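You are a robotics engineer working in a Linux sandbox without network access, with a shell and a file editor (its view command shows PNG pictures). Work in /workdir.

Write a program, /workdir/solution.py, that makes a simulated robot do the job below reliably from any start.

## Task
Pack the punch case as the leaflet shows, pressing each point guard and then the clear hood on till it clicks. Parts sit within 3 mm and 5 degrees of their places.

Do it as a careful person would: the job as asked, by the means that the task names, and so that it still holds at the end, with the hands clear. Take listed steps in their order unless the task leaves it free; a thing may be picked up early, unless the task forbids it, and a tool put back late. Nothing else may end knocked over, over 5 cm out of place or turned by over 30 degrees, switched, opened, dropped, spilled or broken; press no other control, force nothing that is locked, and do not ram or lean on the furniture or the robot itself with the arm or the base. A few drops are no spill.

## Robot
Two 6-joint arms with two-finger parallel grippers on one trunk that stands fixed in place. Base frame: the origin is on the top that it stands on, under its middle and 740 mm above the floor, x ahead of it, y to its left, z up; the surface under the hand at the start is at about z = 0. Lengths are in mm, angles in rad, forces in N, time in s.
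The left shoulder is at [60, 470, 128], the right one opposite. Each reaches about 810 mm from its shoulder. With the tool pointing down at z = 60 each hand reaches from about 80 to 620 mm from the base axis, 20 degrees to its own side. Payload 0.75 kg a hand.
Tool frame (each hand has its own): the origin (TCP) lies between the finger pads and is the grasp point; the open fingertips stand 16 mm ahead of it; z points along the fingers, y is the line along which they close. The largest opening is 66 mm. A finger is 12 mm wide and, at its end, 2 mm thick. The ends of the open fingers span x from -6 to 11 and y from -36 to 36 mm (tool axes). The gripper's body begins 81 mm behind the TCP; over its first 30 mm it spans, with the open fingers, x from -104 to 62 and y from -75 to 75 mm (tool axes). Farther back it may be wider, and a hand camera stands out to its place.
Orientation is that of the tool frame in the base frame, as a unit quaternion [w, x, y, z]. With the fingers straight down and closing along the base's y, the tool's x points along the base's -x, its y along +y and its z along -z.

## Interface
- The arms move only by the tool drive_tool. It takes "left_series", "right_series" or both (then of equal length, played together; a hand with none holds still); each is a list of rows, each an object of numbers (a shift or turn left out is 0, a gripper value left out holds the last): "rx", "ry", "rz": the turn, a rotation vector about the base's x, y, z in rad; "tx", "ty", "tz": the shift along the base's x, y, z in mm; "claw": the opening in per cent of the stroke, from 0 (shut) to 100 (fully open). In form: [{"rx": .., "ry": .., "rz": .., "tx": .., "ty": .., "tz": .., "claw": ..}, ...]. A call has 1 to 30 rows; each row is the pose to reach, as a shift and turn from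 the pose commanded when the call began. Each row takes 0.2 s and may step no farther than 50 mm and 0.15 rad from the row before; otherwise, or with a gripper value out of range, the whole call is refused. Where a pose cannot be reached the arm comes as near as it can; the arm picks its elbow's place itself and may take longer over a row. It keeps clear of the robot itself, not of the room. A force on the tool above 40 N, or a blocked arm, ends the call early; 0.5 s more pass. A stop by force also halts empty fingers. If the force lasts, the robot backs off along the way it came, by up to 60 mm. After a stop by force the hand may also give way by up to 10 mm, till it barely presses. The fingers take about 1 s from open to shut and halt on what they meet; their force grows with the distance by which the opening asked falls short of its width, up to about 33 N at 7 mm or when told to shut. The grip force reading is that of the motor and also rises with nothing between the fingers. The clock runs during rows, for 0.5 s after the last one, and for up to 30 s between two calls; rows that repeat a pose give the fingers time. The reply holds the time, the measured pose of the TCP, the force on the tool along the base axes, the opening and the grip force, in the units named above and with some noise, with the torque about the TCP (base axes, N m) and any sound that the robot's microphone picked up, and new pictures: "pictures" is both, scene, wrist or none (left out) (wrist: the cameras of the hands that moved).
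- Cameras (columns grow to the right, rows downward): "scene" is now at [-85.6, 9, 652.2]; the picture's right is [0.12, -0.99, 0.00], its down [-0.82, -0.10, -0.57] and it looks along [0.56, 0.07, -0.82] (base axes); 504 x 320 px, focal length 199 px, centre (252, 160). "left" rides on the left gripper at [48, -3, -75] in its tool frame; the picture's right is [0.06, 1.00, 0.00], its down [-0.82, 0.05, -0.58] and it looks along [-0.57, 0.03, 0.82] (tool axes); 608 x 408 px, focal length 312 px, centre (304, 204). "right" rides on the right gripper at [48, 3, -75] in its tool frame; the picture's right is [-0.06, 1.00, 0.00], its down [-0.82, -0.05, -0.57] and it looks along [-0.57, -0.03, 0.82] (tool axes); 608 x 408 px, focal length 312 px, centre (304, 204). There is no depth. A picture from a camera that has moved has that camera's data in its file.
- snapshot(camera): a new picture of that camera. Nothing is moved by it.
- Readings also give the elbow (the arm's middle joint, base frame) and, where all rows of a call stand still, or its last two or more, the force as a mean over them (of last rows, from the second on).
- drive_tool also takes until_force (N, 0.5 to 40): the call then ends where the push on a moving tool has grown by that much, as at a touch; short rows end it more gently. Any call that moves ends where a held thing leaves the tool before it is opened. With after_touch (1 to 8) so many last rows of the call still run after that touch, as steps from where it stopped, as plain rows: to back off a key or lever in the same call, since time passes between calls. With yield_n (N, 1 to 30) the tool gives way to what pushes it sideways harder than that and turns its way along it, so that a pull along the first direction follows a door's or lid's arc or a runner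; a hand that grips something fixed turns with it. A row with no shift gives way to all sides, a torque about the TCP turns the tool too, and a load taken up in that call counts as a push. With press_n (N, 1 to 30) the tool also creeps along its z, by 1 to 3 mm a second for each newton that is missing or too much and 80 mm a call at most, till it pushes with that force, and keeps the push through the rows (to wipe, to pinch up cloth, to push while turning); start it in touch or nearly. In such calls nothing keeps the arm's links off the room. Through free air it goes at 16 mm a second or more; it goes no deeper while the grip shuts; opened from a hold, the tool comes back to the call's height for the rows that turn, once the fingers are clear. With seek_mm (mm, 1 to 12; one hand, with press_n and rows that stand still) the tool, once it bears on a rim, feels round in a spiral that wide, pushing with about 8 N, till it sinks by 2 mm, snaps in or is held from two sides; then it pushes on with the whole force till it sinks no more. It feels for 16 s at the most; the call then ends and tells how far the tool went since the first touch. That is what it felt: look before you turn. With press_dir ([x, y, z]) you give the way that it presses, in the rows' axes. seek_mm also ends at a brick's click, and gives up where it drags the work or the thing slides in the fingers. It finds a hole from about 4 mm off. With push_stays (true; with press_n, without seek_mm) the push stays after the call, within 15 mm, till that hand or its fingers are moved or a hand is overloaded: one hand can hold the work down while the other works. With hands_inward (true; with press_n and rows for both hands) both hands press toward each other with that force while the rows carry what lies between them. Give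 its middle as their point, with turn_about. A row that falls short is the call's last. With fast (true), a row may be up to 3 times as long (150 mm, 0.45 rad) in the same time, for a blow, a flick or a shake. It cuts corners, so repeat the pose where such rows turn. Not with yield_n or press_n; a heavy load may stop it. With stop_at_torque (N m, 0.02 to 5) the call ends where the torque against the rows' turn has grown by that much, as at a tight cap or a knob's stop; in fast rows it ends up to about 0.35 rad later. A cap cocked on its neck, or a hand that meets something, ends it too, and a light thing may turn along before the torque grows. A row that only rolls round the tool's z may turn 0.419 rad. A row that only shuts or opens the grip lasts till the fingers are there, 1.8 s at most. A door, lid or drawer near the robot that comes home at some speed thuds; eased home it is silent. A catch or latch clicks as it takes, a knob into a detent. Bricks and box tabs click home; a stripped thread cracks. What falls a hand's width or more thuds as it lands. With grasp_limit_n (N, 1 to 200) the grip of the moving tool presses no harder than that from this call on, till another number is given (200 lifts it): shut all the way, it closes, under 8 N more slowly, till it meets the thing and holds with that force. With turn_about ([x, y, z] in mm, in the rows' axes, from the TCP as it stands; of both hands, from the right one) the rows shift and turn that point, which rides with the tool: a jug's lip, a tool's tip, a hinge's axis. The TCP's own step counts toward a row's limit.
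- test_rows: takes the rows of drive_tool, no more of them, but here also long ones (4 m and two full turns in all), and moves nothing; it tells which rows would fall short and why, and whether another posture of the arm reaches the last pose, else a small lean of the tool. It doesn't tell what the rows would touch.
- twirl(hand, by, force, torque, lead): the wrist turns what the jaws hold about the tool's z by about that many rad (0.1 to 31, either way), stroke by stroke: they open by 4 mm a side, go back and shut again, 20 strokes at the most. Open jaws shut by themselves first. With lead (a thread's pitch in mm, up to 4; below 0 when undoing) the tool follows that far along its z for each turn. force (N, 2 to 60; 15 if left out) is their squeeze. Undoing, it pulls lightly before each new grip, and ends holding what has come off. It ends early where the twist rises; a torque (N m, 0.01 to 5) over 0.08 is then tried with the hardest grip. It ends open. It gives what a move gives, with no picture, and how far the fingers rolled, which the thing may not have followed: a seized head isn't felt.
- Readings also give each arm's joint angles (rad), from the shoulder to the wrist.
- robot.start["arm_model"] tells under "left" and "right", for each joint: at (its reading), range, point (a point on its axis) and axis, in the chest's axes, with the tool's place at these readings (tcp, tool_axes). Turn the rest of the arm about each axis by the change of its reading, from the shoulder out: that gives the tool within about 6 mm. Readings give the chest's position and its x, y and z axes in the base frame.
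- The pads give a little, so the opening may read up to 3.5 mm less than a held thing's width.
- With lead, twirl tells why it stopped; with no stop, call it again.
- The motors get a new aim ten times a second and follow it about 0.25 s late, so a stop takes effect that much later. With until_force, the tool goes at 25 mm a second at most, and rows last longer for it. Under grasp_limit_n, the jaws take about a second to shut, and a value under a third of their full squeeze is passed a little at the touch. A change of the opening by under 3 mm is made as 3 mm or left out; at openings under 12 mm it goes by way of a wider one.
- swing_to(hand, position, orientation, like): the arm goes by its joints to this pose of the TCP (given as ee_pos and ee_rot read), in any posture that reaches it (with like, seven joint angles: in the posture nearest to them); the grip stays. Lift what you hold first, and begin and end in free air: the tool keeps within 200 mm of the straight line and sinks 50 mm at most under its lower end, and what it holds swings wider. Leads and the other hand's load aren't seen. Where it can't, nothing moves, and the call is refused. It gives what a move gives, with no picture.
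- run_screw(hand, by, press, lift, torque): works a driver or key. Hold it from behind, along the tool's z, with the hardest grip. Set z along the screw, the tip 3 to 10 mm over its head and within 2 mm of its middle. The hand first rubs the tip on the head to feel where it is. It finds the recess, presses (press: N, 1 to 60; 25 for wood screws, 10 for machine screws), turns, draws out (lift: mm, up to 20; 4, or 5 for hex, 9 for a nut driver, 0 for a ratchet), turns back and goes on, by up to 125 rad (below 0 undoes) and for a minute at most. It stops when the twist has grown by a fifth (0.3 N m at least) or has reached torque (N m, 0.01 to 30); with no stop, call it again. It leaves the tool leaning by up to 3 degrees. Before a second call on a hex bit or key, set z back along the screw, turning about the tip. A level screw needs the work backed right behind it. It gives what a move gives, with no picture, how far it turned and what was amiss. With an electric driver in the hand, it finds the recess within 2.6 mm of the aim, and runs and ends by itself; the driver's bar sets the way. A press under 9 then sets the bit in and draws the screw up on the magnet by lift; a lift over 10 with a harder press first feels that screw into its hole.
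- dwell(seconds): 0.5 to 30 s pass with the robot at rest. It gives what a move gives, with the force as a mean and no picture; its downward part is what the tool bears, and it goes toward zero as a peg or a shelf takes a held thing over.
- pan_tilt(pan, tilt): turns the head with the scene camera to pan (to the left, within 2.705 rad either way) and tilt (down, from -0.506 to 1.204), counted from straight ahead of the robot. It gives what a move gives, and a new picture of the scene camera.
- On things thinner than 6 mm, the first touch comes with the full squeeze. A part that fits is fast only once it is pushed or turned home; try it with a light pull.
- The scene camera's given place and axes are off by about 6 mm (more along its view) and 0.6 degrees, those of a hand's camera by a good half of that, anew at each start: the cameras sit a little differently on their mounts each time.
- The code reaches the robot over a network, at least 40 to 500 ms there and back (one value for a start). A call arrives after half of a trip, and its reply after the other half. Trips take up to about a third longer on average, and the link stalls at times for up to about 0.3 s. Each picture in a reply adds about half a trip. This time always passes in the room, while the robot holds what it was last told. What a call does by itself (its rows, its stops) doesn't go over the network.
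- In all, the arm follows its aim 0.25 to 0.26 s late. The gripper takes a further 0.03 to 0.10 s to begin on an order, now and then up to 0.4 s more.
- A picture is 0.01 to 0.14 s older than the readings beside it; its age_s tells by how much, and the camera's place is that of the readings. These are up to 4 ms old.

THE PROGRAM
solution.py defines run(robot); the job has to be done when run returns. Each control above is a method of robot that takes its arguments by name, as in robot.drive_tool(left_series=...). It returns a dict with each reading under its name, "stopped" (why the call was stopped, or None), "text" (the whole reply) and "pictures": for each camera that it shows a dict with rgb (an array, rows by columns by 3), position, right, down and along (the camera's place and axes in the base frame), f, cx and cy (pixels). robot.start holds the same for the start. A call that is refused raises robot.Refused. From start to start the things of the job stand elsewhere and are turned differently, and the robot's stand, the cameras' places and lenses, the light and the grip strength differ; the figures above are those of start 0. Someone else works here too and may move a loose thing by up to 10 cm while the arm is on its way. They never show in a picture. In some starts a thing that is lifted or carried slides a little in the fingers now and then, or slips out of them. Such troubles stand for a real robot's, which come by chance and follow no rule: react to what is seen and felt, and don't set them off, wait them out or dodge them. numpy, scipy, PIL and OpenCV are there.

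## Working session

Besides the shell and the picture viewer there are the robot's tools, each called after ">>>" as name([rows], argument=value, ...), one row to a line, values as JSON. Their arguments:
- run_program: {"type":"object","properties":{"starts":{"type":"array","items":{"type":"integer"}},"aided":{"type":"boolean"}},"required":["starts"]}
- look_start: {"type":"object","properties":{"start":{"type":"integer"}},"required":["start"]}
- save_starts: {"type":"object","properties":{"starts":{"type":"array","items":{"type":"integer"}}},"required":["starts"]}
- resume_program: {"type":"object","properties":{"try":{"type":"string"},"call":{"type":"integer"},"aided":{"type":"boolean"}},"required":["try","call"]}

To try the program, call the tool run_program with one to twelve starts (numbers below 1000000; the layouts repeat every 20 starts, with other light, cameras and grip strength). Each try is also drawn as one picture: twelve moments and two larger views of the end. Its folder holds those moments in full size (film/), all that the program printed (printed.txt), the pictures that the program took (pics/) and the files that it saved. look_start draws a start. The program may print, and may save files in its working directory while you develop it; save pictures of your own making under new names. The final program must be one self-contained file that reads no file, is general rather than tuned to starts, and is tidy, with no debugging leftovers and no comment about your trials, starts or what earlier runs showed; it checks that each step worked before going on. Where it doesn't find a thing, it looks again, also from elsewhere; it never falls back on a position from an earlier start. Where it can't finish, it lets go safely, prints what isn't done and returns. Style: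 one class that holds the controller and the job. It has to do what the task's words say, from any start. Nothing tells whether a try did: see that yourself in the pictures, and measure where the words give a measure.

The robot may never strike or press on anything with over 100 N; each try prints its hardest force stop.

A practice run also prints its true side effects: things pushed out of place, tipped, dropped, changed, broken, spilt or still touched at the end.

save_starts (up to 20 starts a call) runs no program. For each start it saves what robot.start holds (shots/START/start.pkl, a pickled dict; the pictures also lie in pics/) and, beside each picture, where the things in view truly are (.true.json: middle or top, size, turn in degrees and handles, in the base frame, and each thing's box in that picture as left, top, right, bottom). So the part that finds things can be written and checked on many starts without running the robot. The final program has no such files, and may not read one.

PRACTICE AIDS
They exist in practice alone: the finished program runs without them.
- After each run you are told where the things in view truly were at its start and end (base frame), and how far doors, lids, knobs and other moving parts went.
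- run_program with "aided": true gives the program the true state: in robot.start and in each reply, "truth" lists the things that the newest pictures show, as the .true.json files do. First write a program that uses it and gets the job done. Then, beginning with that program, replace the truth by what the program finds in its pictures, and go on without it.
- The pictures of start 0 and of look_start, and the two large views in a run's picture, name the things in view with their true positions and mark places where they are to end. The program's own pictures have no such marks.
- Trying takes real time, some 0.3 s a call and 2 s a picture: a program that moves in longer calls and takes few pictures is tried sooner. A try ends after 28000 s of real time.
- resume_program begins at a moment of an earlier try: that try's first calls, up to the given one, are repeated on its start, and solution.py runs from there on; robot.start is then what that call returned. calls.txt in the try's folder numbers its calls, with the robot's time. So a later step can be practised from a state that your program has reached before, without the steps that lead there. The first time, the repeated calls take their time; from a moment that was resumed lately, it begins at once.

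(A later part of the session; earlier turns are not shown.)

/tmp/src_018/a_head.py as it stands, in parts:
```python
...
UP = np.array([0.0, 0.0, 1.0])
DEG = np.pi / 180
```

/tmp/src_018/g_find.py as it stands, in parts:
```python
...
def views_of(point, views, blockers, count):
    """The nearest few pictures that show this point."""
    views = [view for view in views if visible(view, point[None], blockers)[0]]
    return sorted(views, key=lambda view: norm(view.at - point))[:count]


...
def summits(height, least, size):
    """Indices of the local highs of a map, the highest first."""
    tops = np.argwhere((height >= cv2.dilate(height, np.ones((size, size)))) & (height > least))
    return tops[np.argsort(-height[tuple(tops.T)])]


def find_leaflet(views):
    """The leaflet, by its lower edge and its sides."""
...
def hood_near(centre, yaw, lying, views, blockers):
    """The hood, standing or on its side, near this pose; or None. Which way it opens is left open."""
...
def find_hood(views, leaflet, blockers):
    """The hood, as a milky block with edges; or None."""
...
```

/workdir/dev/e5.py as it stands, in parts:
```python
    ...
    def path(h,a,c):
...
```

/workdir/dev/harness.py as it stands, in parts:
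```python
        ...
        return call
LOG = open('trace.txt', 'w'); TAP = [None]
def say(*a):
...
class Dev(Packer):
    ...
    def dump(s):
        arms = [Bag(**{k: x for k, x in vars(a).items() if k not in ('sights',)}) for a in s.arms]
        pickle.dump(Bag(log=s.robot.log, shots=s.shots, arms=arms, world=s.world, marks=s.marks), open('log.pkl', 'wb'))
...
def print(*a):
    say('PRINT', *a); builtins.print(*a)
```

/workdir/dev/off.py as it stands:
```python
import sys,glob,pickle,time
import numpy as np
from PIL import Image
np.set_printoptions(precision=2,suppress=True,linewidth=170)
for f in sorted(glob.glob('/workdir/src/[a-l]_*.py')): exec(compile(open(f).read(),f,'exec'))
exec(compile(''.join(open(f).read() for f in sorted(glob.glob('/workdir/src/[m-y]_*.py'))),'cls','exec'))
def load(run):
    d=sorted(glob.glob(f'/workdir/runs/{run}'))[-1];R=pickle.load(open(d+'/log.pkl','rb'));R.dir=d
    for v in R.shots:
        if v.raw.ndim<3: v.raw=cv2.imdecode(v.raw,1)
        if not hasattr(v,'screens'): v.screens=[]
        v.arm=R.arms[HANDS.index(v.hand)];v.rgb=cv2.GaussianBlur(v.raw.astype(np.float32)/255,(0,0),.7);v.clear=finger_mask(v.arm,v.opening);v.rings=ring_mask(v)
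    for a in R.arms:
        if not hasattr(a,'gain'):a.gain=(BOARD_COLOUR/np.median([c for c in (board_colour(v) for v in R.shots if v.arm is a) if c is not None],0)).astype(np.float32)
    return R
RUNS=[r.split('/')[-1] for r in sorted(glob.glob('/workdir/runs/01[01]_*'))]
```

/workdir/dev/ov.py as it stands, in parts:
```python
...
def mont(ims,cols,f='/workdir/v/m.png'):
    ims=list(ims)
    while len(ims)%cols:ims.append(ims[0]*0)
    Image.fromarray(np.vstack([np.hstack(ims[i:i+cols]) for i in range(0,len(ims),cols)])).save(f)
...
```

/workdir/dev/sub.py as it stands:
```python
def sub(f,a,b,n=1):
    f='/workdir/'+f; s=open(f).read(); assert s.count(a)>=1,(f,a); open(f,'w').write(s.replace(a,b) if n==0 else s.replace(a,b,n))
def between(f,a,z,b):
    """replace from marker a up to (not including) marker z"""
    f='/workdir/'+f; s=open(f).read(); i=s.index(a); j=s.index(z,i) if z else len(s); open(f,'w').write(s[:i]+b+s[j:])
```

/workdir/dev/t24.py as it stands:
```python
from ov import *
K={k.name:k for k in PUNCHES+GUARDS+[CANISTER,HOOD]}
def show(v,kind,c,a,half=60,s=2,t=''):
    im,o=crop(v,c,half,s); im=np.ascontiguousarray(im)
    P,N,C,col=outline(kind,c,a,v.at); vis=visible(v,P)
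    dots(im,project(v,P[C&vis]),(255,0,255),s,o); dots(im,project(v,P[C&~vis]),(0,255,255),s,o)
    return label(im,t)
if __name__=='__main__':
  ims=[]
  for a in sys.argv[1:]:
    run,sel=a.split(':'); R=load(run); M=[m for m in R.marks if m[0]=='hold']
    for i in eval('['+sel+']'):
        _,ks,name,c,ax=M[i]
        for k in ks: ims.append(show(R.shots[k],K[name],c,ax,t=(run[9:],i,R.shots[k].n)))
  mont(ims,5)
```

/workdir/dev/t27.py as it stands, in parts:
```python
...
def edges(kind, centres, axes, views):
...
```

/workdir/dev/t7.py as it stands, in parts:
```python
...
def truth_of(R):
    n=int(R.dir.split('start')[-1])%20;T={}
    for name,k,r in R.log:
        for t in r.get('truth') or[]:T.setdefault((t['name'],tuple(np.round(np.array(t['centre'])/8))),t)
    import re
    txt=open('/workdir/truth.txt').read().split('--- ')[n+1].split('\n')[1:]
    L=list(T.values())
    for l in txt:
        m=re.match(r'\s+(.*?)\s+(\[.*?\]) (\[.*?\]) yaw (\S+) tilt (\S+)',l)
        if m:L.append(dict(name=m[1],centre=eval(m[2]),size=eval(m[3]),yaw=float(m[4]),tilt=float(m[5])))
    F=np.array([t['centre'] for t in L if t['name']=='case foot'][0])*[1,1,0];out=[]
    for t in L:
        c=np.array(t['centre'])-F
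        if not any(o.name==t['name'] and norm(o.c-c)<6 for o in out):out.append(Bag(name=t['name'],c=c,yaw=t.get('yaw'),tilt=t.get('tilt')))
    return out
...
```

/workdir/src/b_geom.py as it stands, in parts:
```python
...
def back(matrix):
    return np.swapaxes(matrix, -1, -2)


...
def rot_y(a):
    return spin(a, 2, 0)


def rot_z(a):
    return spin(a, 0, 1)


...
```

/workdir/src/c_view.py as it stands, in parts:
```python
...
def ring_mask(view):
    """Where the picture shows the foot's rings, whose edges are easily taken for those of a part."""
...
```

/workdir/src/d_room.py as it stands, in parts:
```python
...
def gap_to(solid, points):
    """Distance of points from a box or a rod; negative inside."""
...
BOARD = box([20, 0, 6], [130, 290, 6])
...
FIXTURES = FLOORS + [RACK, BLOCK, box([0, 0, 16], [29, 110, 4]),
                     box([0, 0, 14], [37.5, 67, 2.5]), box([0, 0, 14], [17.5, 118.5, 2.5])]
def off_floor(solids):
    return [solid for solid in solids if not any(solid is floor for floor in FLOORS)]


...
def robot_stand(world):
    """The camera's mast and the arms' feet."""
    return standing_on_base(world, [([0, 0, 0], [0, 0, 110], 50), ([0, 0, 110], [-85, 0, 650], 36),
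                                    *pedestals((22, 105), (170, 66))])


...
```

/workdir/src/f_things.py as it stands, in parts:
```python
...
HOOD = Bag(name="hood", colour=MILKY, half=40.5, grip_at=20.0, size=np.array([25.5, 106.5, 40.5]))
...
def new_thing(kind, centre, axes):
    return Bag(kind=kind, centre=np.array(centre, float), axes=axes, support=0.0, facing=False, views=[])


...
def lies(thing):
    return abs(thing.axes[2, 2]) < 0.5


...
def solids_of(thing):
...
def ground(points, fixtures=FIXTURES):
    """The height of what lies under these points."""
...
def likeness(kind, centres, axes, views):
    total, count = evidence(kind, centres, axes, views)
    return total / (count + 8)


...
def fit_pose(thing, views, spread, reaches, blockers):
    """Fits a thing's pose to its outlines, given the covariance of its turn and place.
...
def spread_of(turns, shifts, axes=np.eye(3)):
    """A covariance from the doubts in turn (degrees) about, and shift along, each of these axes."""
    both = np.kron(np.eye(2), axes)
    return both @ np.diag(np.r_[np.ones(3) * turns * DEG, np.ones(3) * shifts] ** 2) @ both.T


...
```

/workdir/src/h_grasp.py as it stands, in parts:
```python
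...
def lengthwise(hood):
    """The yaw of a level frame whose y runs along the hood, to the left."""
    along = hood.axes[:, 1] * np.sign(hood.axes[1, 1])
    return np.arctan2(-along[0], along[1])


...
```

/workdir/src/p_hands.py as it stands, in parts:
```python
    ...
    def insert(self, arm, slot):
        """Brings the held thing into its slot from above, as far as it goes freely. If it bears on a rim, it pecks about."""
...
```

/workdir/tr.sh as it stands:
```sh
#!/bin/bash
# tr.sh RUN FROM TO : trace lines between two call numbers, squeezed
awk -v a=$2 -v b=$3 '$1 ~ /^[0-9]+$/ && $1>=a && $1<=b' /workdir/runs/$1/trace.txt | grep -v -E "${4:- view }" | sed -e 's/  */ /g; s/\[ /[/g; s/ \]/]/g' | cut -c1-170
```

>>> run_program(starts=[0,1,12,9,15])

```text
start 0: the program ran to its end; ended at 365 s after 91 calls; force stops 0; side effects: none; picture: runs/019_start0/film.png
truly, at the start (base frame, mm): small order punch middle [264.0, 167.0, 48.0], turned -90.0 degrees; small order punch middle [316.0, 215.0, 48.0], turned -90.0 degrees; medium order punch middle [264.0, 263.0, 48.0], turned -90.0 degrees; medium order punch middle [316.0, 167.0, 48.0], turned -90.0 degrees; large order punch middle [407.0, 166.0, 47.0], turned 115.0 degrees; large order punch middle [393.0, 242.0, 47.0], turned -75.0 degrees; silica gel canister middle [463.0, -103.0, 20.0], turned -157.0 degrees; red point guard middle [154.0, -38.0, 7.0], turned 150.0 degrees; yellow point guard middle [162.0, -142.0, 8.0], turned -9.0 degrees; yellow point guard middle [398.0, -166.0, 20.0], turned -96.0 degrees; green point guard middle [324.0, -263.0, 24.0], turned -16.0 degrees; green point guard middle [328.0, -179.0, 24.0], turned 23.0 degrees; clear case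 hood middle [395.0, 10.0, 53.0], turned -90.0 degrees; case foot middle [290.0, 10.0, 27.0], turned -90.0 degrees; punch case board middle [310.0, 10.0, 11.0], turned -90.0 degrees; punch case leaflet middle [575.0, 10.0, 133.0], turned -90.0 degrees
truly, at the end (base frame, mm): small order punch middle [264.0, 167.0, 48.0], turned -90.0 degrees; small order punch middle [316.0, 215.0, 48.0], turned -90.0 degrees; medium order punch middle [264.0, 263.0, 48.0], turned -90.0 degrees; medium order punch middle [316.0, 167.0, 48.0], turned -90.0 degrees; large order punch middle [407.0, 166.0, 47.0], turned 115.0 degrees; large order punch middle [393.0, 242.0, 47.0], turned -75.0 degrees; silica gel canister middle [463.0, -103.0, 20.0], turned -157.0 degrees; red point guard middle [191.0, 89.0, 19.0], turned 142.0 degrees; red point guard middle [154.0, -38.0, 7.0], turned 150.0 degrees; yellow point guard middle [162.0, -142.0, 8.0], turned -9.0 degrees; yellow point guard middle [396.0, -166.0, 20.0], turned -152.0 degrees; green point guard middle [324.0, -263.0, 24.0], turned -16.0 degrees; green point guard middle [328.0, -179.0, 24.0], turned 23.0 degrees; clear case hood middle [290.0, 11.0, 60.0], turned -90.0 degrees; cloth middle [226.0, -670.0, 21.0], its own corners [[136.0, -755.0, 10.0], [136.0, -649.0, 7.0], [304.0, -665.0, 1.0], [238.0, -773.0, 6.0]], 23% lying open

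start 1: the program ran to its end; ended at 349 s after 89 calls; force stops 0; side effects: none; picture: runs/019_start1/film.png
truly, at the start (base frame, mm): small order punch middle [164.0, 167.0, 48.0], turned -90.0 degrees; small order punch middle [216.0, 215.0, 48.0], turned -90.0 degrees; medium order punch middle [164.0, 263.0, 48.0], turned -90.0 degrees; medium order punch middle [216.0, 167.0, 48.0], turned -90.0 degrees; large order punch middle [338.0, 183.0, 47.0], turned -39.0 degrees; large order punch middle [231.0, 292.0, 47.0], turned -93.0 degrees; silica gel canister middle [335.0, -147.0, 36.0], turned -65.0 degrees; red point guard middle [129.0, 138.0, 19.0], turned 15.0 degrees; red point guard middle [93.0, -342.0, 7.0], turned -101.0 degrees; yellow point guard middle [99.0, -210.0, 20.0], turned 152.0 degrees; yellow point guard middle [217.0, -164.0, 20.0], turned 17.0 degrees; green point guard middle [249.0, -272.0, 24.0], turned 18.0 degrees; green point guard middle [286.0, -125.0, 24.0], turned 107.0 degrees; clear case hood middle [295.0, 10.0, 53.0], turned -90.0 degrees; punch case leaflet middle [468.0, -7.0, 133.0], turned -90.0 degrees; case foot middle [190.0, 10.0, 27.0], turned -90.0 degrees
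truly, at the end (base frame, mm): small order punch middle [164.0, 167.0, 48.0], turned -90.0 degrees; small order punch middle [216.0, 215.0, 48.0], turned -90.0 degrees; medium order punch middle [164.0, 263.0, 48.0], turned -90.0 degrees; medium order punch middle [216.0, 167.0, 48.0], turned -90.0 degrees; large order punch middle [338.0, 183.0, 47.0], turned -39.0 degrees; large order punch middle [231.0, 292.0, 47.0], turned -93.0 degrees; silica gel canister middle [335.0, -147.0, 36.0], turned -65.0 degrees; red point guard middle [129.0, 137.0, 19.0], turned -76.0 degrees; red point guard middle [93.0, -342.0, 7.0], turned -101.0 degrees; yellow point guard middle [98.0, -212.0, 20.0], turned -123.0 degrees; yellow point guard middle [217.0, -166.0, 20.0], turned -73.0 degrees; green point guard middle [249.0, -272.0, 24.0], turned 18.0 degrees; green point guard middle [286.0, -125.0, 24.0], turned 107.0 degrees; clear case hood middle [190.0, 10.0, 60.0], turned -90.0 degrees; cloth middle [126.0, -670.0, 21.0], its own corners [[36.0, -755.0, 10.0], [36.0, -649.0, 7.0], [204.0, -665.0, 1.0], [138.0, -773.0, 6.0]], 23% lying open

start 12: the program ran to its end; ended at 473 s after 89 calls; force stops 0; side effects: none; picture: runs/019_start12/film.png
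truly, at the start (base frame, mm): small order punch middle [164.0, 117.0, 48.0], turned -90.0 degrees; small order punch middle [216.0, 165.0, 48.0], turned -90.0 degrees; medium order punch middle [164.0, 213.0, 48.0], turned -90.0 degrees; medium order punch middle [216.0, 117.0, 48.0], turned -90.0 degrees; large order punch middle [251.0, 125.0, 47.0], turned -90.0 degrees; large order punch middle [200.0, 242.0, 47.0], turned -166.0 degrees; silica gel canister middle [293.0, -207.0, 36.0], turned -75.0 degrees; red point guard middle [61.0, -204.0, 7.0], turned 91.0 degrees; red point guard middle [39.0, -274.0, 7.0], turned -31.0 degrees; yellow point guard middle [55.0, -115.0, 8.0], turned 55.0 degrees; yellow point guard middle [288.0, -252.0, 20.0], turned -148.0 degrees; green point guard middle [301.0, -294.0, 24.0], turned -2.0 degrees; green point guard middle [183.0, -218.0, 24.0], turned -4.0 degrees; clear case hood middle [295.0, -40.0, 53.0], turned -90.0 degrees; punch case leaflet middle [457.0, -73.0, 133.0], turned -92.0 degrees; case foot middle [190.0, -40.0, 27.0], turned -90.0 degrees
truly, at the end (base frame, mm): small order punch middle [164.0, 117.0, 48.0], turned -90.0 degrees; small order punch middle [216.0, 165.0, 48.0], turned -90.0 degrees; medium order punch middle [164.0, 213.0, 48.0], turned -90.0 degrees; medium order punch middle [216.0, 117.0, 48.0], turned -90.0 degrees; large order punch middle [251.0, 125.0, 47.0], turned -90.0 degrees; large order punch middle [200.0, 242.0, 47.0], turned -166.0 degrees; silica gel canister middle [293.0, -207.0, 36.0], turned -75.0 degrees; red point guard middle [61.0, -204.0, 7.0], turned 91.0 degrees; red point guard middle [39.0, -274.0, 7.0], turned -31.0 degrees; yellow point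 guard middle [55.0, -115.0, 8.0], turned 55.0 degrees; yellow point guard middle [288.0, -252.0, 20.0], turned -148.0 degrees; green point guard middle [301.0, -294.0, 24.0], turned -2.0 degrees; green point guard middle [183.0, -218.0, 24.0], turned -4.0 degrees; clear case hood middle [295.0, -40.0, 53.0], turned -90.0 degrees; cloth middle [126.0, -720.0, 21.0], its own corners [[36.0, -805.0, 10.0], [36.0, -699.0, 7.0], [204.0, -715.0, 1.0], [138.0, -823.0, 6.0]], 23% lying open

start 9: the program ran to its end; ended at 477 s after 92 calls; force stops 0; side effects: none; picture: runs/019_start9/film.png
truly, at the start (base frame, mm): small order punch middle [164.0, 167.0, 48.0], turned -90.0 degrees; small order punch middle [216.0, 215.0, 48.0], turned -90.0 degrees; medium order punch middle [164.0, 263.0, 48.0], turned -90.0 degrees; medium order punch middle [216.0, 167.0, 48.0], turned -90.0 degrees; large order punch middle [164.0, 215.0, 48.0], turned -90.0 degrees; large order punch middle [223.0, 292.0, 47.0], turned 135.0 degrees; silica gel canister middle [192.0, -202.0, 36.0], turned -122.0 degrees; red point guard middle [108.0, -155.0, 19.0], turned 75.0 degrees; red point guard middle [84.0, 38.0, 19.0], turned 85.0 degrees; yellow point guard middle [136.0, -19.0, 20.0], turned 7.0 degrees; yellow point guard middle [370.0, -125.0, 13.0], turned 23.0 degrees; green point guard middle [158.0, -148.0, 24.0], turned -15.0 degrees; green point guard middle [254.0, -125.0, 24.0], turned 70.0 degrees; clear case hood middle [279.0, 88.0, 38.0], turned -92.0 degrees; punch case leaflet middle [475.0, 10.0, 133.0], turned -90.0 degrees; case foot middle [190.0, 10.0, 27.0], turned -90.0 degrees
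truly, at the end (base frame, mm): small order punch middle [164.0, 167.0, 48.0], turned -90.0 degrees; small order punch middle [216.0, 215.0, 48.0], turned -90.0 degrees; medium order punch middle [164.0, 263.0, 48.0], turned -90.0 degrees; medium order punch middle [216.0, 167.0, 48.0], turned -90.0 degrees; large order punch middle [164.0, 215.0, 48.0], turned -90.0 degrees; large order punch middle [223.0, 292.0, 47.0], turned 135.0 degrees; silica gel canister middle [192.0, -202.0, 36.0], turned -122.0 degrees; red point guard middle [108.0, -155.0, 19.0], turned 75.0 degrees; red point guard middle [84.0, 38.0, 19.0], turned 85.0 degrees; yellow point guard middle [136.0, -19.0, 20.0], turned 7.0 degrees; yellow point guard middle [370.0, -125.0, 13.0], turned 23.0 degrees; green point guard middle [158.0, -148.0, 24.0], turned -15.0 degrees; green point guard middle [254.0, -125.0, 24.0], turned 70.0 degrees; clear case hood middle [279.0, 88.0, 38.0], turned -92.0 degrees; cloth middle [126.0, -670.0, 21.0], its own corners [[36.0, -755.0, 10.0], [36.0, -649.0, 7.0], [204.0, -665.0, 1.0], [138.0, -773.0, 6.0]], 23% lying open

start 15: the program ran to its end; ended at 484 s after 88 calls; force stops 0; side effects: none; picture: runs/019_start15/film.png
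truly, at the start (base frame, mm): small order punch middle [314.0, 167.0, 48.0], turned -90.0 degrees; small order punch middle [366.0, 215.0, 48.0], turned -90.0 degrees; medium order punch middle [314.0, 263.0, 48.0], turned -90.0 degrees; medium order punch middle [366.0, 167.0, 48.0], turned -90.0 degrees; large order punch middle [314.0, 215.0, 48.0], turned -90.0 degrees; large order punch middle [402.0, 250.0, 47.0], turned 21.0 degrees; silica gel canister middle [501.0, -199.0, 24.0], turned -68.0 degrees; red point guard middle [289.0, 72.0, 19.0], turned 115.0 degrees; red point guard middle [233.0, -276.0, 19.0], turned 107.0 degrees; yellow point guard middle [266.0, 34.0, 20.0], turned 132.0 degrees; yellow point guard middle [461.0, -208.0, 20.0], turned 134.0 degrees; green point guard middle [406.0, -321.0, 12.0], turned 147.0 degrees; green point guard middle [391.0, -172.0, 24.0], turned -172.0 degrees; clear case hood middle [462.0, -49.0, 38.0], turned 80.0 degrees; case foot middle [340.0, 10.0, 27.0], turned -90.0 degrees; punch case board middle [360.0, 10.0, 11.0], turned -90.0 degrees
truly, at the end (base frame, mm): small order punch middle [314.0, 167.0, 48.0], turned -90.0 degrees; small order punch middle [366.0, 215.0, 48.0], turned -90.0 degrees; medium order punch middle [314.0, 263.0, 48.0], turned -90.0 degrees; medium order punch middle [366.0, 167.0, 48.0], turned -90.0 degrees; large order punch middle [314.0, 215.0, 48.0], turned -90.0 degrees; large order punch middle [402.0, 250.0, 47.0], turned 21.0 degrees; silica gel canister middle [501.0, -199.0, 24.0], turned -68.0 degrees; red point guard middle [289.0, 72.0, 19.0], turned 115.0 degrees; red point guard middle [233.0, -276.0, 19.0], turned 107.0 degrees; yellow point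 guard middle [266.0, 34.0, 20.0], turned 132.0 degrees; yellow point guard middle [461.0, -208.0, 20.0], turned 134.0 degrees; green point guard middle [406.0, -321.0, 12.0], turned 147.0 degrees; green point guard middle [391.0, -172.0, 24.0], turned -172.0 degrees; clear case hood middle [462.0, -49.0, 38.0], turned 80.0 degrees; cloth middle [276.0, -670.0, 21.0], its own corners [[186.0, -755.0, 10.0], [186.0, -649.0, 7.0], [354.0, -665.0, 1.0], [288.0, -773.0, 6.0]], 23% lying open
```

```bash
cd /workdir; for s in 0 1; do echo == $s; ./tr.sh 019_start$s 28 200 " view |stock| IN [0-9] | IN 1[012] "; done; for s in 12 9 15; do echo == $s; ./tr.sh 019_start$s 28 200 " view |stock [^h]| IN "; done
```

```text
== 0
31 === slot 13
34 hood [105.03 -0.19 51.91] [-0. 0. 1.] yaw 0.1 sup 0.51
38 settle 1.02 [0.72 -0.37 0.08]
39 touch [105.03 -0.19 92.41] 8 [104.54 -0.74 93.75]
40 closed True
40 MOVE hood left w34 lean -24 wd 51 direct
42 settle 0.75 [-1.11 -0.12 -0.56]
44 settle 0.32 [-0.25 -0.05 0.13]
45 grip 0 -> 50.8 32.7
46 grip 0 -> 50.8 32.3
47 hold n1 [0.52 0.32 0.09] d [-0.1 -0.1 0.] turn [0. -0.3 -0.] sup 0.69/33 open 50.8
49 hold n1 [0.39 0.22 0.05] d [0.1 -0.1 0.2] turn [-0.1 0.2 0.] sup 0.54/34 open 50.8
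52 hold n2 [0.85 0.84 0.73] d [-0.1 0.1 0.6] turn [-0.1 0.1 0.1] sup 0.53/118 open 50.8
53 settle 0.41 [0.48 0.13 0.34]
56 hold n2 [0.89 0.82 0.76] d [-0.4 0.1 0.1] turn [-0. -0.3 0.] sup 0.62/106 open 50.8
63 settle 0.82 [-0.16 -0.24 0.9]
64 lower 10.1 foot [-0.21 0.34 36.4] tilt 0.5 F [2.4, -4.0, -2.2]
68 sunk [-0.22 -0.28 2.69] tilt 0.2 [1.0, -2.7, -0.3]
70 grip 62.0 -> 61.8 0.0
74 IN 13 True [0.07 -0.28 -1.19] tilt 0.3 sup 0.57/152
78 settle 0.88 [-0.27 0.65 -1.03]
79 touch [0.02 -0.08 99.81] 1 [-0.24 -1.03 101.98]
80 tip [-0.25 -1.05 101.8] [2.7, -3.8, 7.0] lag [-1. 19. 6. 0. 4. -1.]
81 tip [-0.32 -0.91 101.67] [0.6, -3.1, 12.1] lag [-1. 31. 12. 0. 6. -1.]
82 tip [-0.53 -0.5 101.61] [0.0, -0.9, 15.3] lag [-1. 43. 16. 0. 8. -1.]
83 TEXT heard: snap
83 tip [-0.15 -0.43 100.68] [0.5, -1.8, 17.4] lag [-1. 55. 17. 1. 16. -0.]
84 tip [-0.81 0.09 100.81] [-4.4, 8.2, -5.0] lag [-0. 3. -8. -2. 5. -0.]
88 IN 13 True [0.44 -0.04 -2.67] tilt 0.7 sup 0.54/147
91 real 228 cpu 43
== 1
30 === slot 13
33 hood [104.99 0.12 51.6] [-0. 0. 1.] yaw -0.1 sup 0.65
37 settle 0.86 [-0.69 0.05 0.24]
38 touch [104.99 0.12 92.1] 8 [106.26 -0.13 93.63]
39 closed True
39 MOVE hood left w35 lean -12 wd 51 direct
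41 settle 0.83 [-0.45 -0.66 -2.49]
47 settle 0.43 [-0.16 0.3 -0.23]
48 grip 0 -> 50.8 32.9
49 grip 0 -> 50.8 33.0
50 hold n1 [0.39 0.19 0.01] d [-0. 0.4 0.1] turn [0.5 0.1 -0.1] sup 0.53/31 open 50.8
51 hold n1 [0.5 0.33 -0.01] d [-0. -0. 0.3] turn [0.1 -0.2 -0.] sup 0.69/31 open 50.8
55 hold n2 [1.01 0.97 0.88] d [-0.2 -0.1 -0.2] turn [0.2 0.5 -0.] sup 0.74/98 open 50.8
56 settle 0.86 [-0.77 0.69 -1.9]
59 hold n2 [1.06 0.99 0.94] d [-0.1 -0.2 -0.2] turn [0.4 -0.1 -0.1] sup 0.76/94 open 50.8
64 settle 0.84 [0.2 0.18 -0.3]
65 lower 11.3 foot [-0.58 1.1 34.32] tilt 0.9 F [0.6, -5.2, -1.2]
69 sunk [0.19 -0.03 0.73] tilt 0.1 [0.7, -3.3, -2.1]
71 grip 62.0 -> 61.8 0.0
74 IN 13 True [0.4 -0.22 -0.65] tilt 0.2 sup 0.77/156
77 settle 0.32 [-0.07 -0.05 0.48]
78 touch [0.51 -0.19 100.35] 1 [0.85 -0.31 101.53]
79 tip [0.89 0.03 101.46] [0.4, -1.7, 3.9] lag [1. 16. 7. 0. 0. 1.]
80 tip [0.82 -0.02 101.24] [3.6, -13.5, 16.0] lag [0. 26. 13. 0. 1. 1.]
81 tip [0.71 0.13 101.13] [2.4, -8.1, 16.8] lag [0. 36. 17. 0. 1. 1.]
82 tip [0.63 0.28 101.29] [5.2, -13.2, 23.5] lag [0. 48. 22. 0. 2. 1.]
83 TEXT heard: snap
83 tip [0.57 0.34 100.28] [1.2, -5.7, 21.1] lag [-0. 58. 24. 1. 7. 1.]
84 tip [0.33 1.14 100.59] [-1.5, 7.9, -6.3] lag [0. 0. -7. 0. 3. 1.]
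87 IN 13 True [0.07 0.62 -1.38] tilt 0.0 sup 0.71/151
89 real 233 cpu 45
== 12
31 stock hood [105. -0. 52.] [-0. 0. 1.] 0.62
31 === slot 13
35 SETBACK <run_path>.Lost: the hood is not where it was ['fill', 'upright_hood', 'inspect_hood']
36 grip 77.0 -> 66.0 0.0
37 grip 77.0 -> 66.0 0.0
58 stock hood [102. -0. 52.] [-0. 0. 1.] 0.53
58 === slot 13
62 SETBACK <run_path>.Lost: the hood is not where it was ['fill', 'upright_hood', 'inspect_hood']
63 grip 77.0 -> 66.0 0.1
64 grip 77.0 -> 66.0 0.1
89 stock hood [104. -4. 41.] [-0. -0. 1.] 0.45
89 real 309 cpu 83
== 9
31 stock hood [89. 78. 37.] [1. -0. -0.] 0.58
31 === slot 13
36 hood [89.16 78.44 37.08] [1. -0.03 0.] yaw -1.8 sup 0.61
36 closed True
36 SETBACK <run_path>.Stuck: no room to take the hood by its ends ['fill', 'upright_hood', 'roll_hood', 'plan_roll']
37 grip 77.0 -> 66.0 0.2
38 grip 77.0 -> 66.0 0.1
63 stock hood [89. 78. 37.] [1. -0. -0.] 0.58
63 === slot 13
66 hood [89.04 78.61 36.72] [1. -0.03 -0.] yaw -1.8 sup 0.66
66 closed True
66 SETBACK <run_path>.Stuck: no room to take the hood by its ends ['fill', 'upright_hood', 'roll_hood', 'plan_roll']
67 grip 77.0 -> 66.0 0.1
68 grip 77.0 -> 66.0 0.0
92 stock hood [89. 79. 37.] [1. -0. -0.] 0.59
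92 real 308 cpu 87
== 15
28 stock hood [122. -58. 37.] [1. -0.2 0.] 0.65
28 === slot 13
31 hood [122.27 -58.55 36.87] [0.98 -0.18 0.] yaw -10.3 sup 0.54
31 closed True
31 SETBACK <run_path>.Stuck: no room to take the hood by its ends ['fill', 'upright_hood', 'roll_hood', 'plan_roll']
32 grip 77.0 -> 66.0 0.1
33 grip 77.0 -> 66.0 0.1
58 stock hood [122. -58. 38.] [1. -0.2 0.] 0.59
58 === slot 13
62 SETBACK <run_path>.Lost: the hood is not where it was ['fill', 'upright_hood', 'inspect_hood']
63 grip 77.0 -> 66.0 0.1
64 grip 77.0 -> 66.0 0.0
88 stock hood [121. -54. 25.] [1. -0.2 -0.] 0.43
88 real 313 cpu 87
```

```bash
cd /workdir/dev; cat > t60.py <<'E'
from t24 import *
ims=[]
for run,ns,c,ax in (('019_start12',(32,35),[105,0,52.5],np.eye(3)),('019_start12',(59,62),[105,0,52.5],np.eye(3)),('019_start15',(59,62),[122,-59,37.5],rot_z(-10*DEG)@rot_y(np.pi/2))):
    R=load(run); vs=[v for v in R.shots if ns[0]<=v.n<=ns[1]]; c=np.array(c,float)
    t=fit_pose(new_thing(HOOD,c,ax),vs,spread_of([.3,.3,2],[3,3,.5]),(3,2,1.5),FIXTURES)
    print(run,[(v.n,v.located,v.agreement) for v in vs],t.centre,t.support,t.sought,likeness(HOOD,c[None],ax[None],vs))
    for v in vs: ims.append(show(v,HOOD,c,ax,150,1,t=v.n))
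mont(ims,3)
E
python3 t60.py
```

```text
019_start12 [(32, True, (26, 36)), (33, True, (66, 78)), (35, True, (154, 159))] [104.94  -0.75  51.53] 0.5557401008048061 236 [0.19]
019_start12 [(59, True, (156, 180)), (60, True, (113, 143)), (62, True, (68, 83))] [104.91   0.34  51.23] 0.545592240598493 218 [0.15]
019_start15 [(59, False, (9, 26)), (60, True, (105, 117)), (62, True, (137, 157))] [121.61 -59.56  36.37] 0.5300671932428134 236 [0.18]
```

View /workdir/v/m.png

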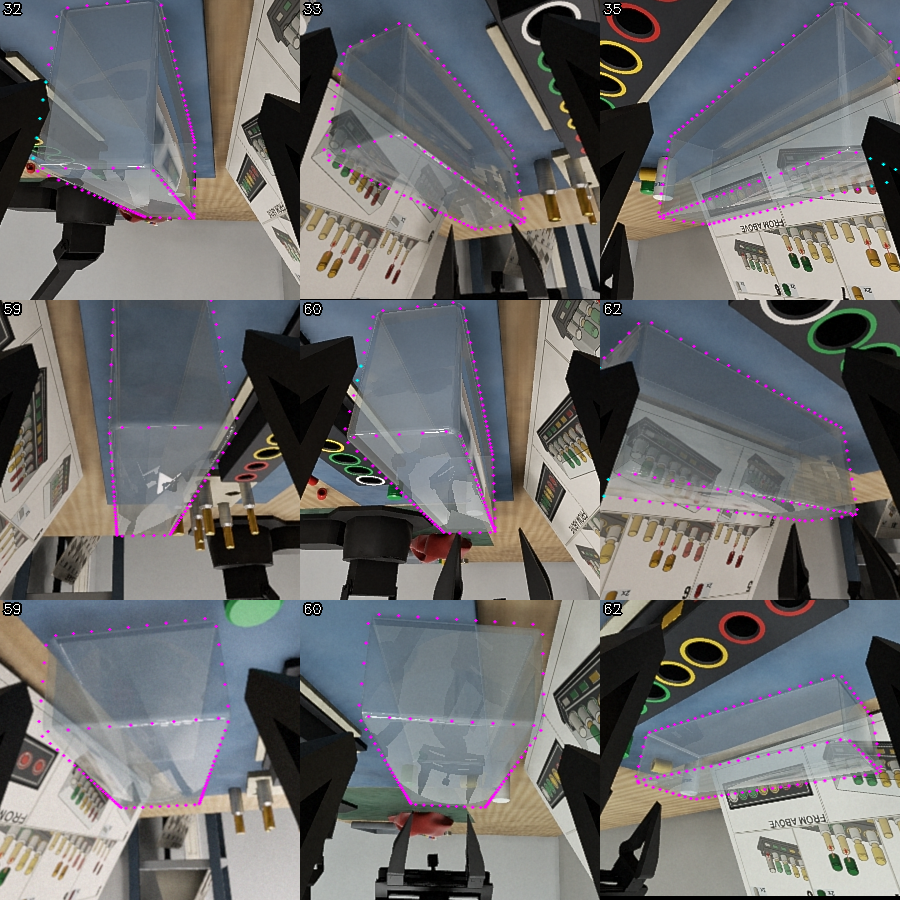

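```bash
cd /workdir/dev; cat > t61.py <<'E'
from ov import *
import re
T={}
for l in open('/workdir/truth.txt'):
    if l.startswith('---'): k=int(l.split()[1]); T[k]={}
    elif 'hood' in l or 'case foot' in l:
        T[k]['hood' if 'hood' in l else 'foot']=(np.array(eval(re.findall(r'\[.*?\]',l)[0])),float(l.split('yaw')[1].split()[0]),float(l.split('tilt')[1].split()[0]))
out=[]
for d in sorted(glob.glob('/workdir/runs/01[0-9]_*/log.pkl')):
    run=d.split('/')[-2]; k=int(run.split('start')[1])%20; L=open(d.replace('log.pkl','trace.txt')).read().split('\n')
    try: R=load(run)
    except Exception as e: print(run,e); continue
    ends=[int(l.split()[0]) for l in L if ' stock leaflet' in l] or [R.shots[min(15,len(R.shots)-1)].n]
    both=[int(l.split()[0]) for l in L if ' both ' in l]
    if 'foot' not in T[k]: print(run,'no foot'); continue
    c=T[k]['hood'][0]-T[k]['foot'][0]*[1,1,0]; c[2]-=.5
    ax=rot_z((T[k]['hood'][1]+90)*DEG)@rot_y(T[k]['hood'][2]*DEG)
    for e in ends[:3]:
        if both and e>both[0]: continue
        vs=[v for v in R.shots if v.n<=e][-16:]
        vs=[Bag(**{**{a:b for a,b in vars(v).items() if a not in('rgb','truth','rings')},'raw':cv2.imencode('.jpg',v.raw,[cv2.IMWRITE_JPEG_QUALITY,98,cv2.IMWRITE_JPEG_SAMPLING_FACTOR,cv2.IMWRITE_JPEG_SAMPLING_FACTOR_444])[1],'clear':np.packbits(v.clear>250),'arm':Bag(gain=v.arm.gain,hand=v.hand)}) for v in vs]
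        out.append(Bag(run=run,n=e,centre=c,axes=ax,views=vs,world=R.world))
    del R
pickle.dump(out,open('/tmp/hoods.pkl','wb')); print(len(out))
E
python3 t61.py; cat > t62.py <<'E'
from ov import *
def sets(part=0,of=1):
    for s in pickle.load(open('/tmp/hoods.pkl','rb'))[part::of]:
        for v in s.views:
            v.raw=cv2.imdecode(v.raw,1); v.rgb=cv2.GaussianBlur(v.raw.astype(np.float32)/255,(0,0),.7); v.clear=np.unpackbits(v.clear).reshape(408,608)*np.uint8(255); v.rings=ring_mask(v)
        yield s
        s.views=None
if __name__=='__main__':
  for s in sets(int(sys.argv[1]),2):
    t0=time.time(); lf=find_leaflet(s.views); B=FIXTURES+robot_stand(s.world)+solids_of(lf); h=find_hood(s.views,lf,B)
    t=fit_pose(new_thing(HOOD,s.centre,s.axes),s.views,spread_of([.3,.3,2],[3,3,.5]),(3,2,1.5),B)
    print(s.run,s.n,'L' if lies(t) else 'S',h and ('%s %.1f sup %.2f'%((h.centre-s.centre).round(1),np.degrees(lengthwise(h)-lengthwise(t)),h.support)),'| true %s %.2f'%((t.centre-s.centre).round(1),t.support),'%.0fs'%(time.time()-t0),flush=True)
E
(python3 t62.py 0 > /tmp/a0 & python3 t62.py 1 > /tmp/a1; wait); sort /tmp/a0 /tmp/a1 | sed -e 's/  */ /g; s/\[ /[/g; s/ \]/]/g'
```

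```text
Traceback (most recent call last):
  File "/workdir/dev/t61.py", line 13, in <module>
    ends=[int(l.split()[0]) for l in L if ' stock leaflet' in l] or [R.shots[min(15,len(R.shots)-1)].n]
                                                                     ~~~~~~~^^^^^^^^^^^^^^^^^^^^^^^^
IndexError: list index out of range
Traceback (most recent call last):
  File "/workdir/dev/t62.py", line 9, in <module>
    for s in sets(int(sys.argv[1]),2):
             ~~~~^^^^^^^^^^^^^^^^^^^^
  File "/workdir/dev/t62.py", line 3, in sets
    for s in pickle.load(open('/tmp/hoods.pkl','rb'))[part::of]:
                         ~~~~^^^^^^^^^^^^^^^^^^^^^^^
FileNotFoundError: [Errno 2] No such file or directory: '/tmp/hoods.pkl'
Traceback (most recent call last):
  File "/workdir/dev/t62.py", line 9, in <module>
    for s in sets(int(sys.argv[1]),2):
             ~~~~^^^^^^^^^^^^^^^^^^^^
  File "/workdir/dev/t62.py", line 3, in sets
    for s in pickle.load(open('/tmp/hoods.pkl','rb'))[part::of]:
                         ~~~~^^^^^^^^^^^^^^^^^^^^^^^
FileNotFoundError: [Errno 2] No such file or directory: '/tmp/hoods.pkl'
```

```bash
cd /workdir/dev; sed -i 's/^    ends=\[int/    if len(R.shots)<16: continue\n    ends=[int/' t61.py; python3 t61.py; (python3 t62.py 0 > /tmp/a0 & python3 t62.py 1 > /tmp/a1; wait); sort /tmp/a0 /tmp/a1 | sed -e 's/  */ /g; s/\[ /[/g; s/ \]/]/g'
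```

```text
50
010_start1 28 S [0.1 -0.4 -1.] 0.1 sup 0.58 | true [0.1 -0.4 -1.] 0.59 4s
010_start15 26 L [0.4 0.8 -0.2] 0.0 sup 0.67 | true [0.4 0.9 -0.2] 0.67 4s
010_start9 28 L [0.2 1.2 -0.6] 0.1 sup 0.54 | true [0.4 0.7 -0.6] 0.56 4s
011_start0 25 S [1.1 0.2 -0.7] -0.4 sup 0.49 | true [0.6 -0. -0.7] 0.54 4s
011_start11 27 L [0.3 0.5 -1.4] 0.0 sup 0.64 | true [0.3 0.2 -1.4] 0.65 4s
011_start13 29 S [0. -0.2 -0.7] 0.0 sup 0.56 | true [0. -0.2 -0.7] 0.56 3s
011_start14 28 L [0.7 1. -0.2] -0.0 sup 0.61 | true [0.6 1. -0.2] 0.61 3s
011_start18 24 S [0.1 -0.2 -0.9] 0.0 sup 0.59 | true [0.2 -0.2 -0.9] 0.59 3s
011_start3 25 S [0.4 -0.4 -1.1] 0.0 sup 0.55 | true [0.4 -0.4 -1.1] 0.55 3s
011_start8 26 S [-1.6 0.2 0.1] 0.3 sup 0.48 | true [-0.1 -0.5 -0.8] 0.46 3s
012_start15 29 L [0.4 0.9 -0.7] -0.0 sup 0.62 | true [0.3 0.6 -0.7] 0.62 3s
012_start3 29 S [-0.4 -0.4 -0.9] -0.3 sup 0.57 | true [-0. -0.3 -1.] 0.60 3s
012_start8 30 S [-0.2 -0.4 -0.5] -0.0 sup 0.56 | true [-0.2 -0.3 -0.5] 0.56 3s
012_start9 28 L [-0.2 -1.6 -0.6] -0.0 sup 0.55 | true [-0.2 -1.1 -0.6] 0.56 3s
013_start1 28 S [0.2 -0.4 -0.9] -0.0 sup 0.62 | true [0.2 -0.4 -0.9] 0.63 2s
013_start15 27 L [0.2 0.7 -0.7] -0.0 sup 0.59 | true [0.2 0.7 -0.7] 0.59 4s
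013_start8 30 S [-0.1 -0.2 -0.8] -0.0 sup 0.58 | true [-0.1 -0.1 -0.8] 0.58 3s
014_start0 30 S [0.4 0.2 -0.8] 0.0 sup 0.55 | true [0.2 0.2 -0.9] 0.57 3s
014_start1 29 S [0. -0.5 -1.] -0.0 sup 0.61 | true [0.1 -0.3 -1.1] 0.62 3s
014_start11 27 L [0.6 0.6 -1.7] -0.0 sup 0.69 | true [0.6 0.8 -1.7] 0.69 3s
014_start15 28 L [0.4 1.1 -1.] -0.0 sup 0.57 | true [0.3 1. -1.] 0.57 3s
014_start9 30 L [-0.2 -1.4 -0.7] -0.0 sup 0.56 | true [-0.1 -1. -0.8] 0.56 3s
015_start0 30 S [0.4 0.3 -1.1] -0.0 sup 0.50 | true [0.4 0.2 -1.2] 0.49 4s
015_start1 33 S [0.4 -0.2 -0.8] 0.0 sup 0.62 | true [0.3 -0.2 -0.8] 0.62 3s
015_start11 30 L [0.4 -0.3 -1.4] -0.1 sup 0.62 | true [0.4 0.1 -1.4] 0.61 5s
015_start15 33 L [0.4 1.2 -0.5] 0.0 sup 0.60 | true [0.3 0.9 -0.6] 0.61 4s
015_start9 31 L [0.1 0.3 -0.9] 0.0 sup 0.61 | true [0.1 0.3 -0.9] 0.62 5s
016_start0 30 S [0.1 0.7 -0.6] 0.0 sup 0.49 | true [0.1 0.6 -0.6] 0.49 6s
016_start1 33 S [0.1 -0.5 -0.4] -0.0 sup 0.61 | true [0.1 -0.4 -0.4] 0.61 4s
016_start11 31 L [0.7 0.1 -1.2] 0.0 sup 0.61 | true [0.6 0.1 -1.3] 0.61 5s
016_start12 34 S [0.7 0.2 -0.6] 0.0 sup 0.58 | true [0.7 -0. -0.7] 0.58 4s
016_start7 30 L [0.3 -0.8 -0.9] 0.1 sup 0.57 | true [0.3 -0.8 -0.9] 0.56 4s
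018_start1 33 S [0.1 -0.6 -0.4] 0.0 sup 0.62 | true [0.1 -0.5 -0.4] 0.61 5s
018_start14 248 L [8.5 3.8 -11.7] -1.0 sup 0.43 | true [0.6 0.8 -0.] 0.64 4s
018_start14 31 L [0.9 0.9 -0.4] -0.0 sup 0.62 | true [0.8 0.8 -0.4] 0.62 4s
018_start14 502 L [0.1 0.4 -0.3] -0.1 sup 0.60 | true [0.1 0.2 -0.2] 0.59 4s
018_start9 32 L [0.2 -0. -1.3] 0.0 sup 0.62 | true [0.3 -0. -1.3] 0.63 5s
018_start9 390 L None | true [0.1 0.7 -0.4] 0.52 3s
018_start9 505 L [0.6 -1.3 -1.1] -0.0 sup 0.51 | true [0.6 -1.3 -1.1] 0.50 5s
019_start0 31 S [-0.5 0.3 -1.2] -0.6 sup 0.44 | true [0.3 0.3 -1.3] 0.48 5s
019_start1 30 S None | true [0.1 -0.2 -0.9] 0.61 4s
019_start12 31 S [0.4 -0.4 -0.4] 0.0 sup 0.61 | true [0.4 -0.4 -0.4] 0.61 3s
019_start12 58 S [-2.6 -0.5 -0.] -2.0 sup 0.53 | true [0.2 -0.6 -0.9] 0.58 4s
019_start12 89 S [-0.6 -4.2 -11.7] -0.4 sup 0.44 | true [0.3 -0.1 0.1] 0.58 3s
019_start15 28 L [0.2 0.6 -0.5] -0.0 sup 0.66 | true [0.2 0.5 -0.5] 0.66 4s
019_start15 58 L [0.1 0.6 0.1] -0.1 sup 0.59 | true [0.2 0.5 0.] 0.59 3s
019_start15 88 L [-0.7 5.3 -12.] -0.4 sup 0.43 | true [0.2 1.1 -0.2] 0.58 3s
019_start9 31 L [0.1 0.2 -0.9] -0.0 sup 0.59 | true [0.1 0.2 -1.] 0.58 5s
019_start9 63 L [-0.1 -0.4 -0.6] -0.0 sup 0.58 | true [-0.1 -0.2 -0.6] 0.59 4s
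019_start9 92 L [0.1 0.8 -0.5] 0.1 sup 0.59 | true [0.2 0.7 -0.6] 0.59 4s
```

```bash
cd /workdir/dev; cat > /tmp/fix4.py <<'E'
import sys; sys.path.insert(0,'/workdir/dev')
from sub import *
between('src/g_find.py','def hood_near(','def find_hood(','''def hood_near(centre, yaw, lying, views, blockers):
    """The hood, standing or on its side, near this pose; or None. Which way it opens is left open."""
    near, half = views_of(centre + 12 * UP, views, blockers, 8), HOOD.size[0 if lying else 2]

    def poses(centre, yaw, way, shift, turned):
        centres = centre * [1, 1, 0] + shift[:, None] * rot_z(yaw)[:, way]
        centres[:, 2] = ground(centres, [BOARD]) + half
        axes = rot_z(yaw + turned) @ rot_y(lying * np.pi / 2)
        corners = centres[:, None] + HOOD.edges[0, ::6] @ back(axes)
        free = np.min([gap_to(solid, corners).min(-1) for solid in off_floor(blockers)], 0) > -4
        return centres, axes, likeness(HOOD, centres, axes, near) * free

    if not near:
        return None
    shift, turned = np.meshgrid(np.arange(-30, 30.1, 1.5), np.arange(-6, 6.1, 0.75) * DEG)
    scores, found = poses(centre, yaw, 0, shift.ravel(), turned.ravel())[2].reshape(shift.shape), []
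    for i, j in [(8, 20), *summits(np.float32(scores), 0.05, 5)[:3]]:
        at, facing = centre + shift[i, j] * rot_z(yaw)[:, 0], yaw + turned[i, j]
        along = np.arange(-30, 30.1, 1.5)
        centres, axes, likely = poses(at, facing, 1, along, 0 * along)
        hood = new_thing(HOOD, centres[likely.argmax()], axes[0])
        fit_pose(hood, views, spread_of([0.3, 0.3, 2], [3, 3, 0.5]), (3, 2, 1.5, 1.5), blockers)
        hood.support += likeness(HOOD, hood.centre[None], hood.axes[None], near)[0]
        found.append(hood)
    return max((hood for hood in found if hood.support > 0.5), key=lambda hood: hood.support, default=None)


''')
E
python3 /tmp/fix4.py; (python3 t62.py 0 > /tmp/a0 & python3 t62.py 1 > /tmp/a1; wait); sort /tmp/a0 /tmp/a1 | sed -e 's/  */ /g; s/\[ /[/g; s/ \]/]/g; s/| true.*\] /| /' | paste - - 
```

```text
010_start1 28 S [0.1 -0.5 -1.1] -0.0 sup 0.91 | 0.59 4s	010_start15 26 L [0.4 0.9 -0.2] 0.0 sup 1.05 | 0.67 4s
010_start9 28 L [0.3 1. -0.7] 0.0 sup 0.89 | 0.56 4s	011_start0 25 S [0.7 0. -0.7] -0.1 sup 0.83 | 0.54 3s
011_start11 27 L [0.3 0.4 -1.4] 0.0 sup 1.14 | 0.65 4s	011_start13 29 S [0. -0.3 -0.6] -0.0 sup 0.89 | 0.56 4s
011_start14 28 L [0.6 1. -0.2] 0.0 sup 1.01 | 0.61 4s	011_start18 24 S [0. -0.1 -0.8] 0.2 sup 0.88 | 0.59 3s
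011_start3 25 S [0.4 -0.5 -1.1] -0.0 sup 0.84 | 0.55 4s	011_start8 26 S [-1. -0. -0.2] 0.1 sup 0.76 | 0.46 4s
012_start15 29 L [0.3 0.8 -0.7] -0.0 sup 0.95 | 0.62 5s	012_start3 29 S [-0. -0.3 -1.] -0.0 sup 0.94 | 0.60 4s
012_start8 30 S [-0.2 -0.3 -0.5] 0.0 sup 0.92 | 0.56 5s	012_start9 28 L [-0.2 -1.4 -0.6] 0.1 sup 1.01 | 0.56 4s
013_start1 28 S [0.2 -0.5 -0.9] -0.0 sup 0.96 | 0.63 4s	013_start15 27 L [0.3 0.8 -0.8] -0.0 sup 0.89 | 0.59 5s
013_start8 30 S [-0.2 -0.2 -0.8] 0.0 sup 0.93 | 0.58 5s	014_start0 30 S [-0.4 0.2 -1.1] 0.2 sup 0.86 | 0.57 4s
014_start1 29 S [0. -0.3 -1.2] -0.0 sup 0.96 | 0.62 4s	014_start11 27 L [0.6 0.8 -1.7] -0.0 sup 1.13 | 0.69 4s
014_start15 28 L [0.3 1.1 -1.] 0.0 sup 0.89 | 0.57 5s	014_start9 30 L [-0.1 -1.3 -0.7] -0.0 sup 1.02 | 0.56 4s
015_start0 30 S [0.4 0.2 -1.2] 0.0 sup 0.81 | 0.49 5s	015_start1 33 S [0.3 -0.2 -0.9] 0.0 sup 0.99 | 0.62 4s
015_start11 30 L [0.4 0.2 -1.4] -0.1 sup 1.07 | 0.61 4s	015_start15 33 L [0.4 1.2 -0.6] 0.0 sup 0.87 | 0.61 4s
015_start9 31 L [0.1 0.3 -1.] 0.0 sup 1.04 | 0.62 5s	016_start0 30 S [0.1 0.7 -0.6] 0.1 sup 0.77 | 0.49 4s
016_start1 33 S [0.1 -0.5 -0.5] -0.0 sup 0.90 | 0.61 4s	016_start11 31 L [0.8 -0.1 -1.1] -0.1 sup 1.00 | 0.61 5s
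016_start12 34 S [0.7 0.2 -0.6] 0.0 sup 0.93 | 0.58 4s	016_start7 30 L [0.5 -1. -1.] 0.1 sup 0.95 | 0.56 5s
018_start1 33 S [0. -0.6 -0.4] -0.0 sup 0.92 | 0.61 5s	018_start14 248 L [0.5 0.9 -0.] 0.0 sup 1.05 | 0.64 4s
018_start14 31 L [1. 0.9 -0.3] -0.1 sup 1.04 | 0.62 4s	018_start14 502 L [0.1 0.2 -0.3] -0.1 sup 0.90 | 0.59 3s
018_start9 32 L [0.3 0. -1.4] -0.0 sup 1.05 | 0.63 5s	018_start9 390 L [-0. 0.3 -0.4] -0.0 sup 0.74 | 0.52 4s
018_start9 505 L [0.6 -1.4 -1.2] -0.0 sup 0.84 | 0.50 5s	019_start0 31 S [0.2 0.3 -1.3] -0.0 sup 0.73 | 0.48 4s
019_start1 30 S [0.1 -0.2 -0.9] 0.0 sup 0.95 | 0.61 4s	019_start12 31 S [0.5 -0.4 -0.5] -0.0 sup 1.06 | 0.61 3s
019_start12 58 S [-2.6 -0.5 0.] -1.8 sup 0.86 | 0.58 4s	019_start12 89 S [0.3 -0.1 0.] 0.0 sup 0.86 | 0.58 4s
019_start15 28 L [0.3 0.8 -0.5] 0.0 sup 1.08 | 0.66 4s	019_start15 58 L [0.2 0.6 0.1] -0.1 sup 0.95 | 0.59 4s
019_start15 88 L [-2.5 2.3 -0.] 1.6 sup 0.76 | 0.58 4s	019_start9 31 L [0.1 0.2 -1.] 0.0 sup 1.00 | 0.58 5s
019_start9 63 L [-0.1 -0.3 -0.6] 0.0 sup 1.07 | 0.59 4s	019_start9 92 L [0.2 0.8 -0.6] 0.0 sup 1.10 | 0.59 4s
```

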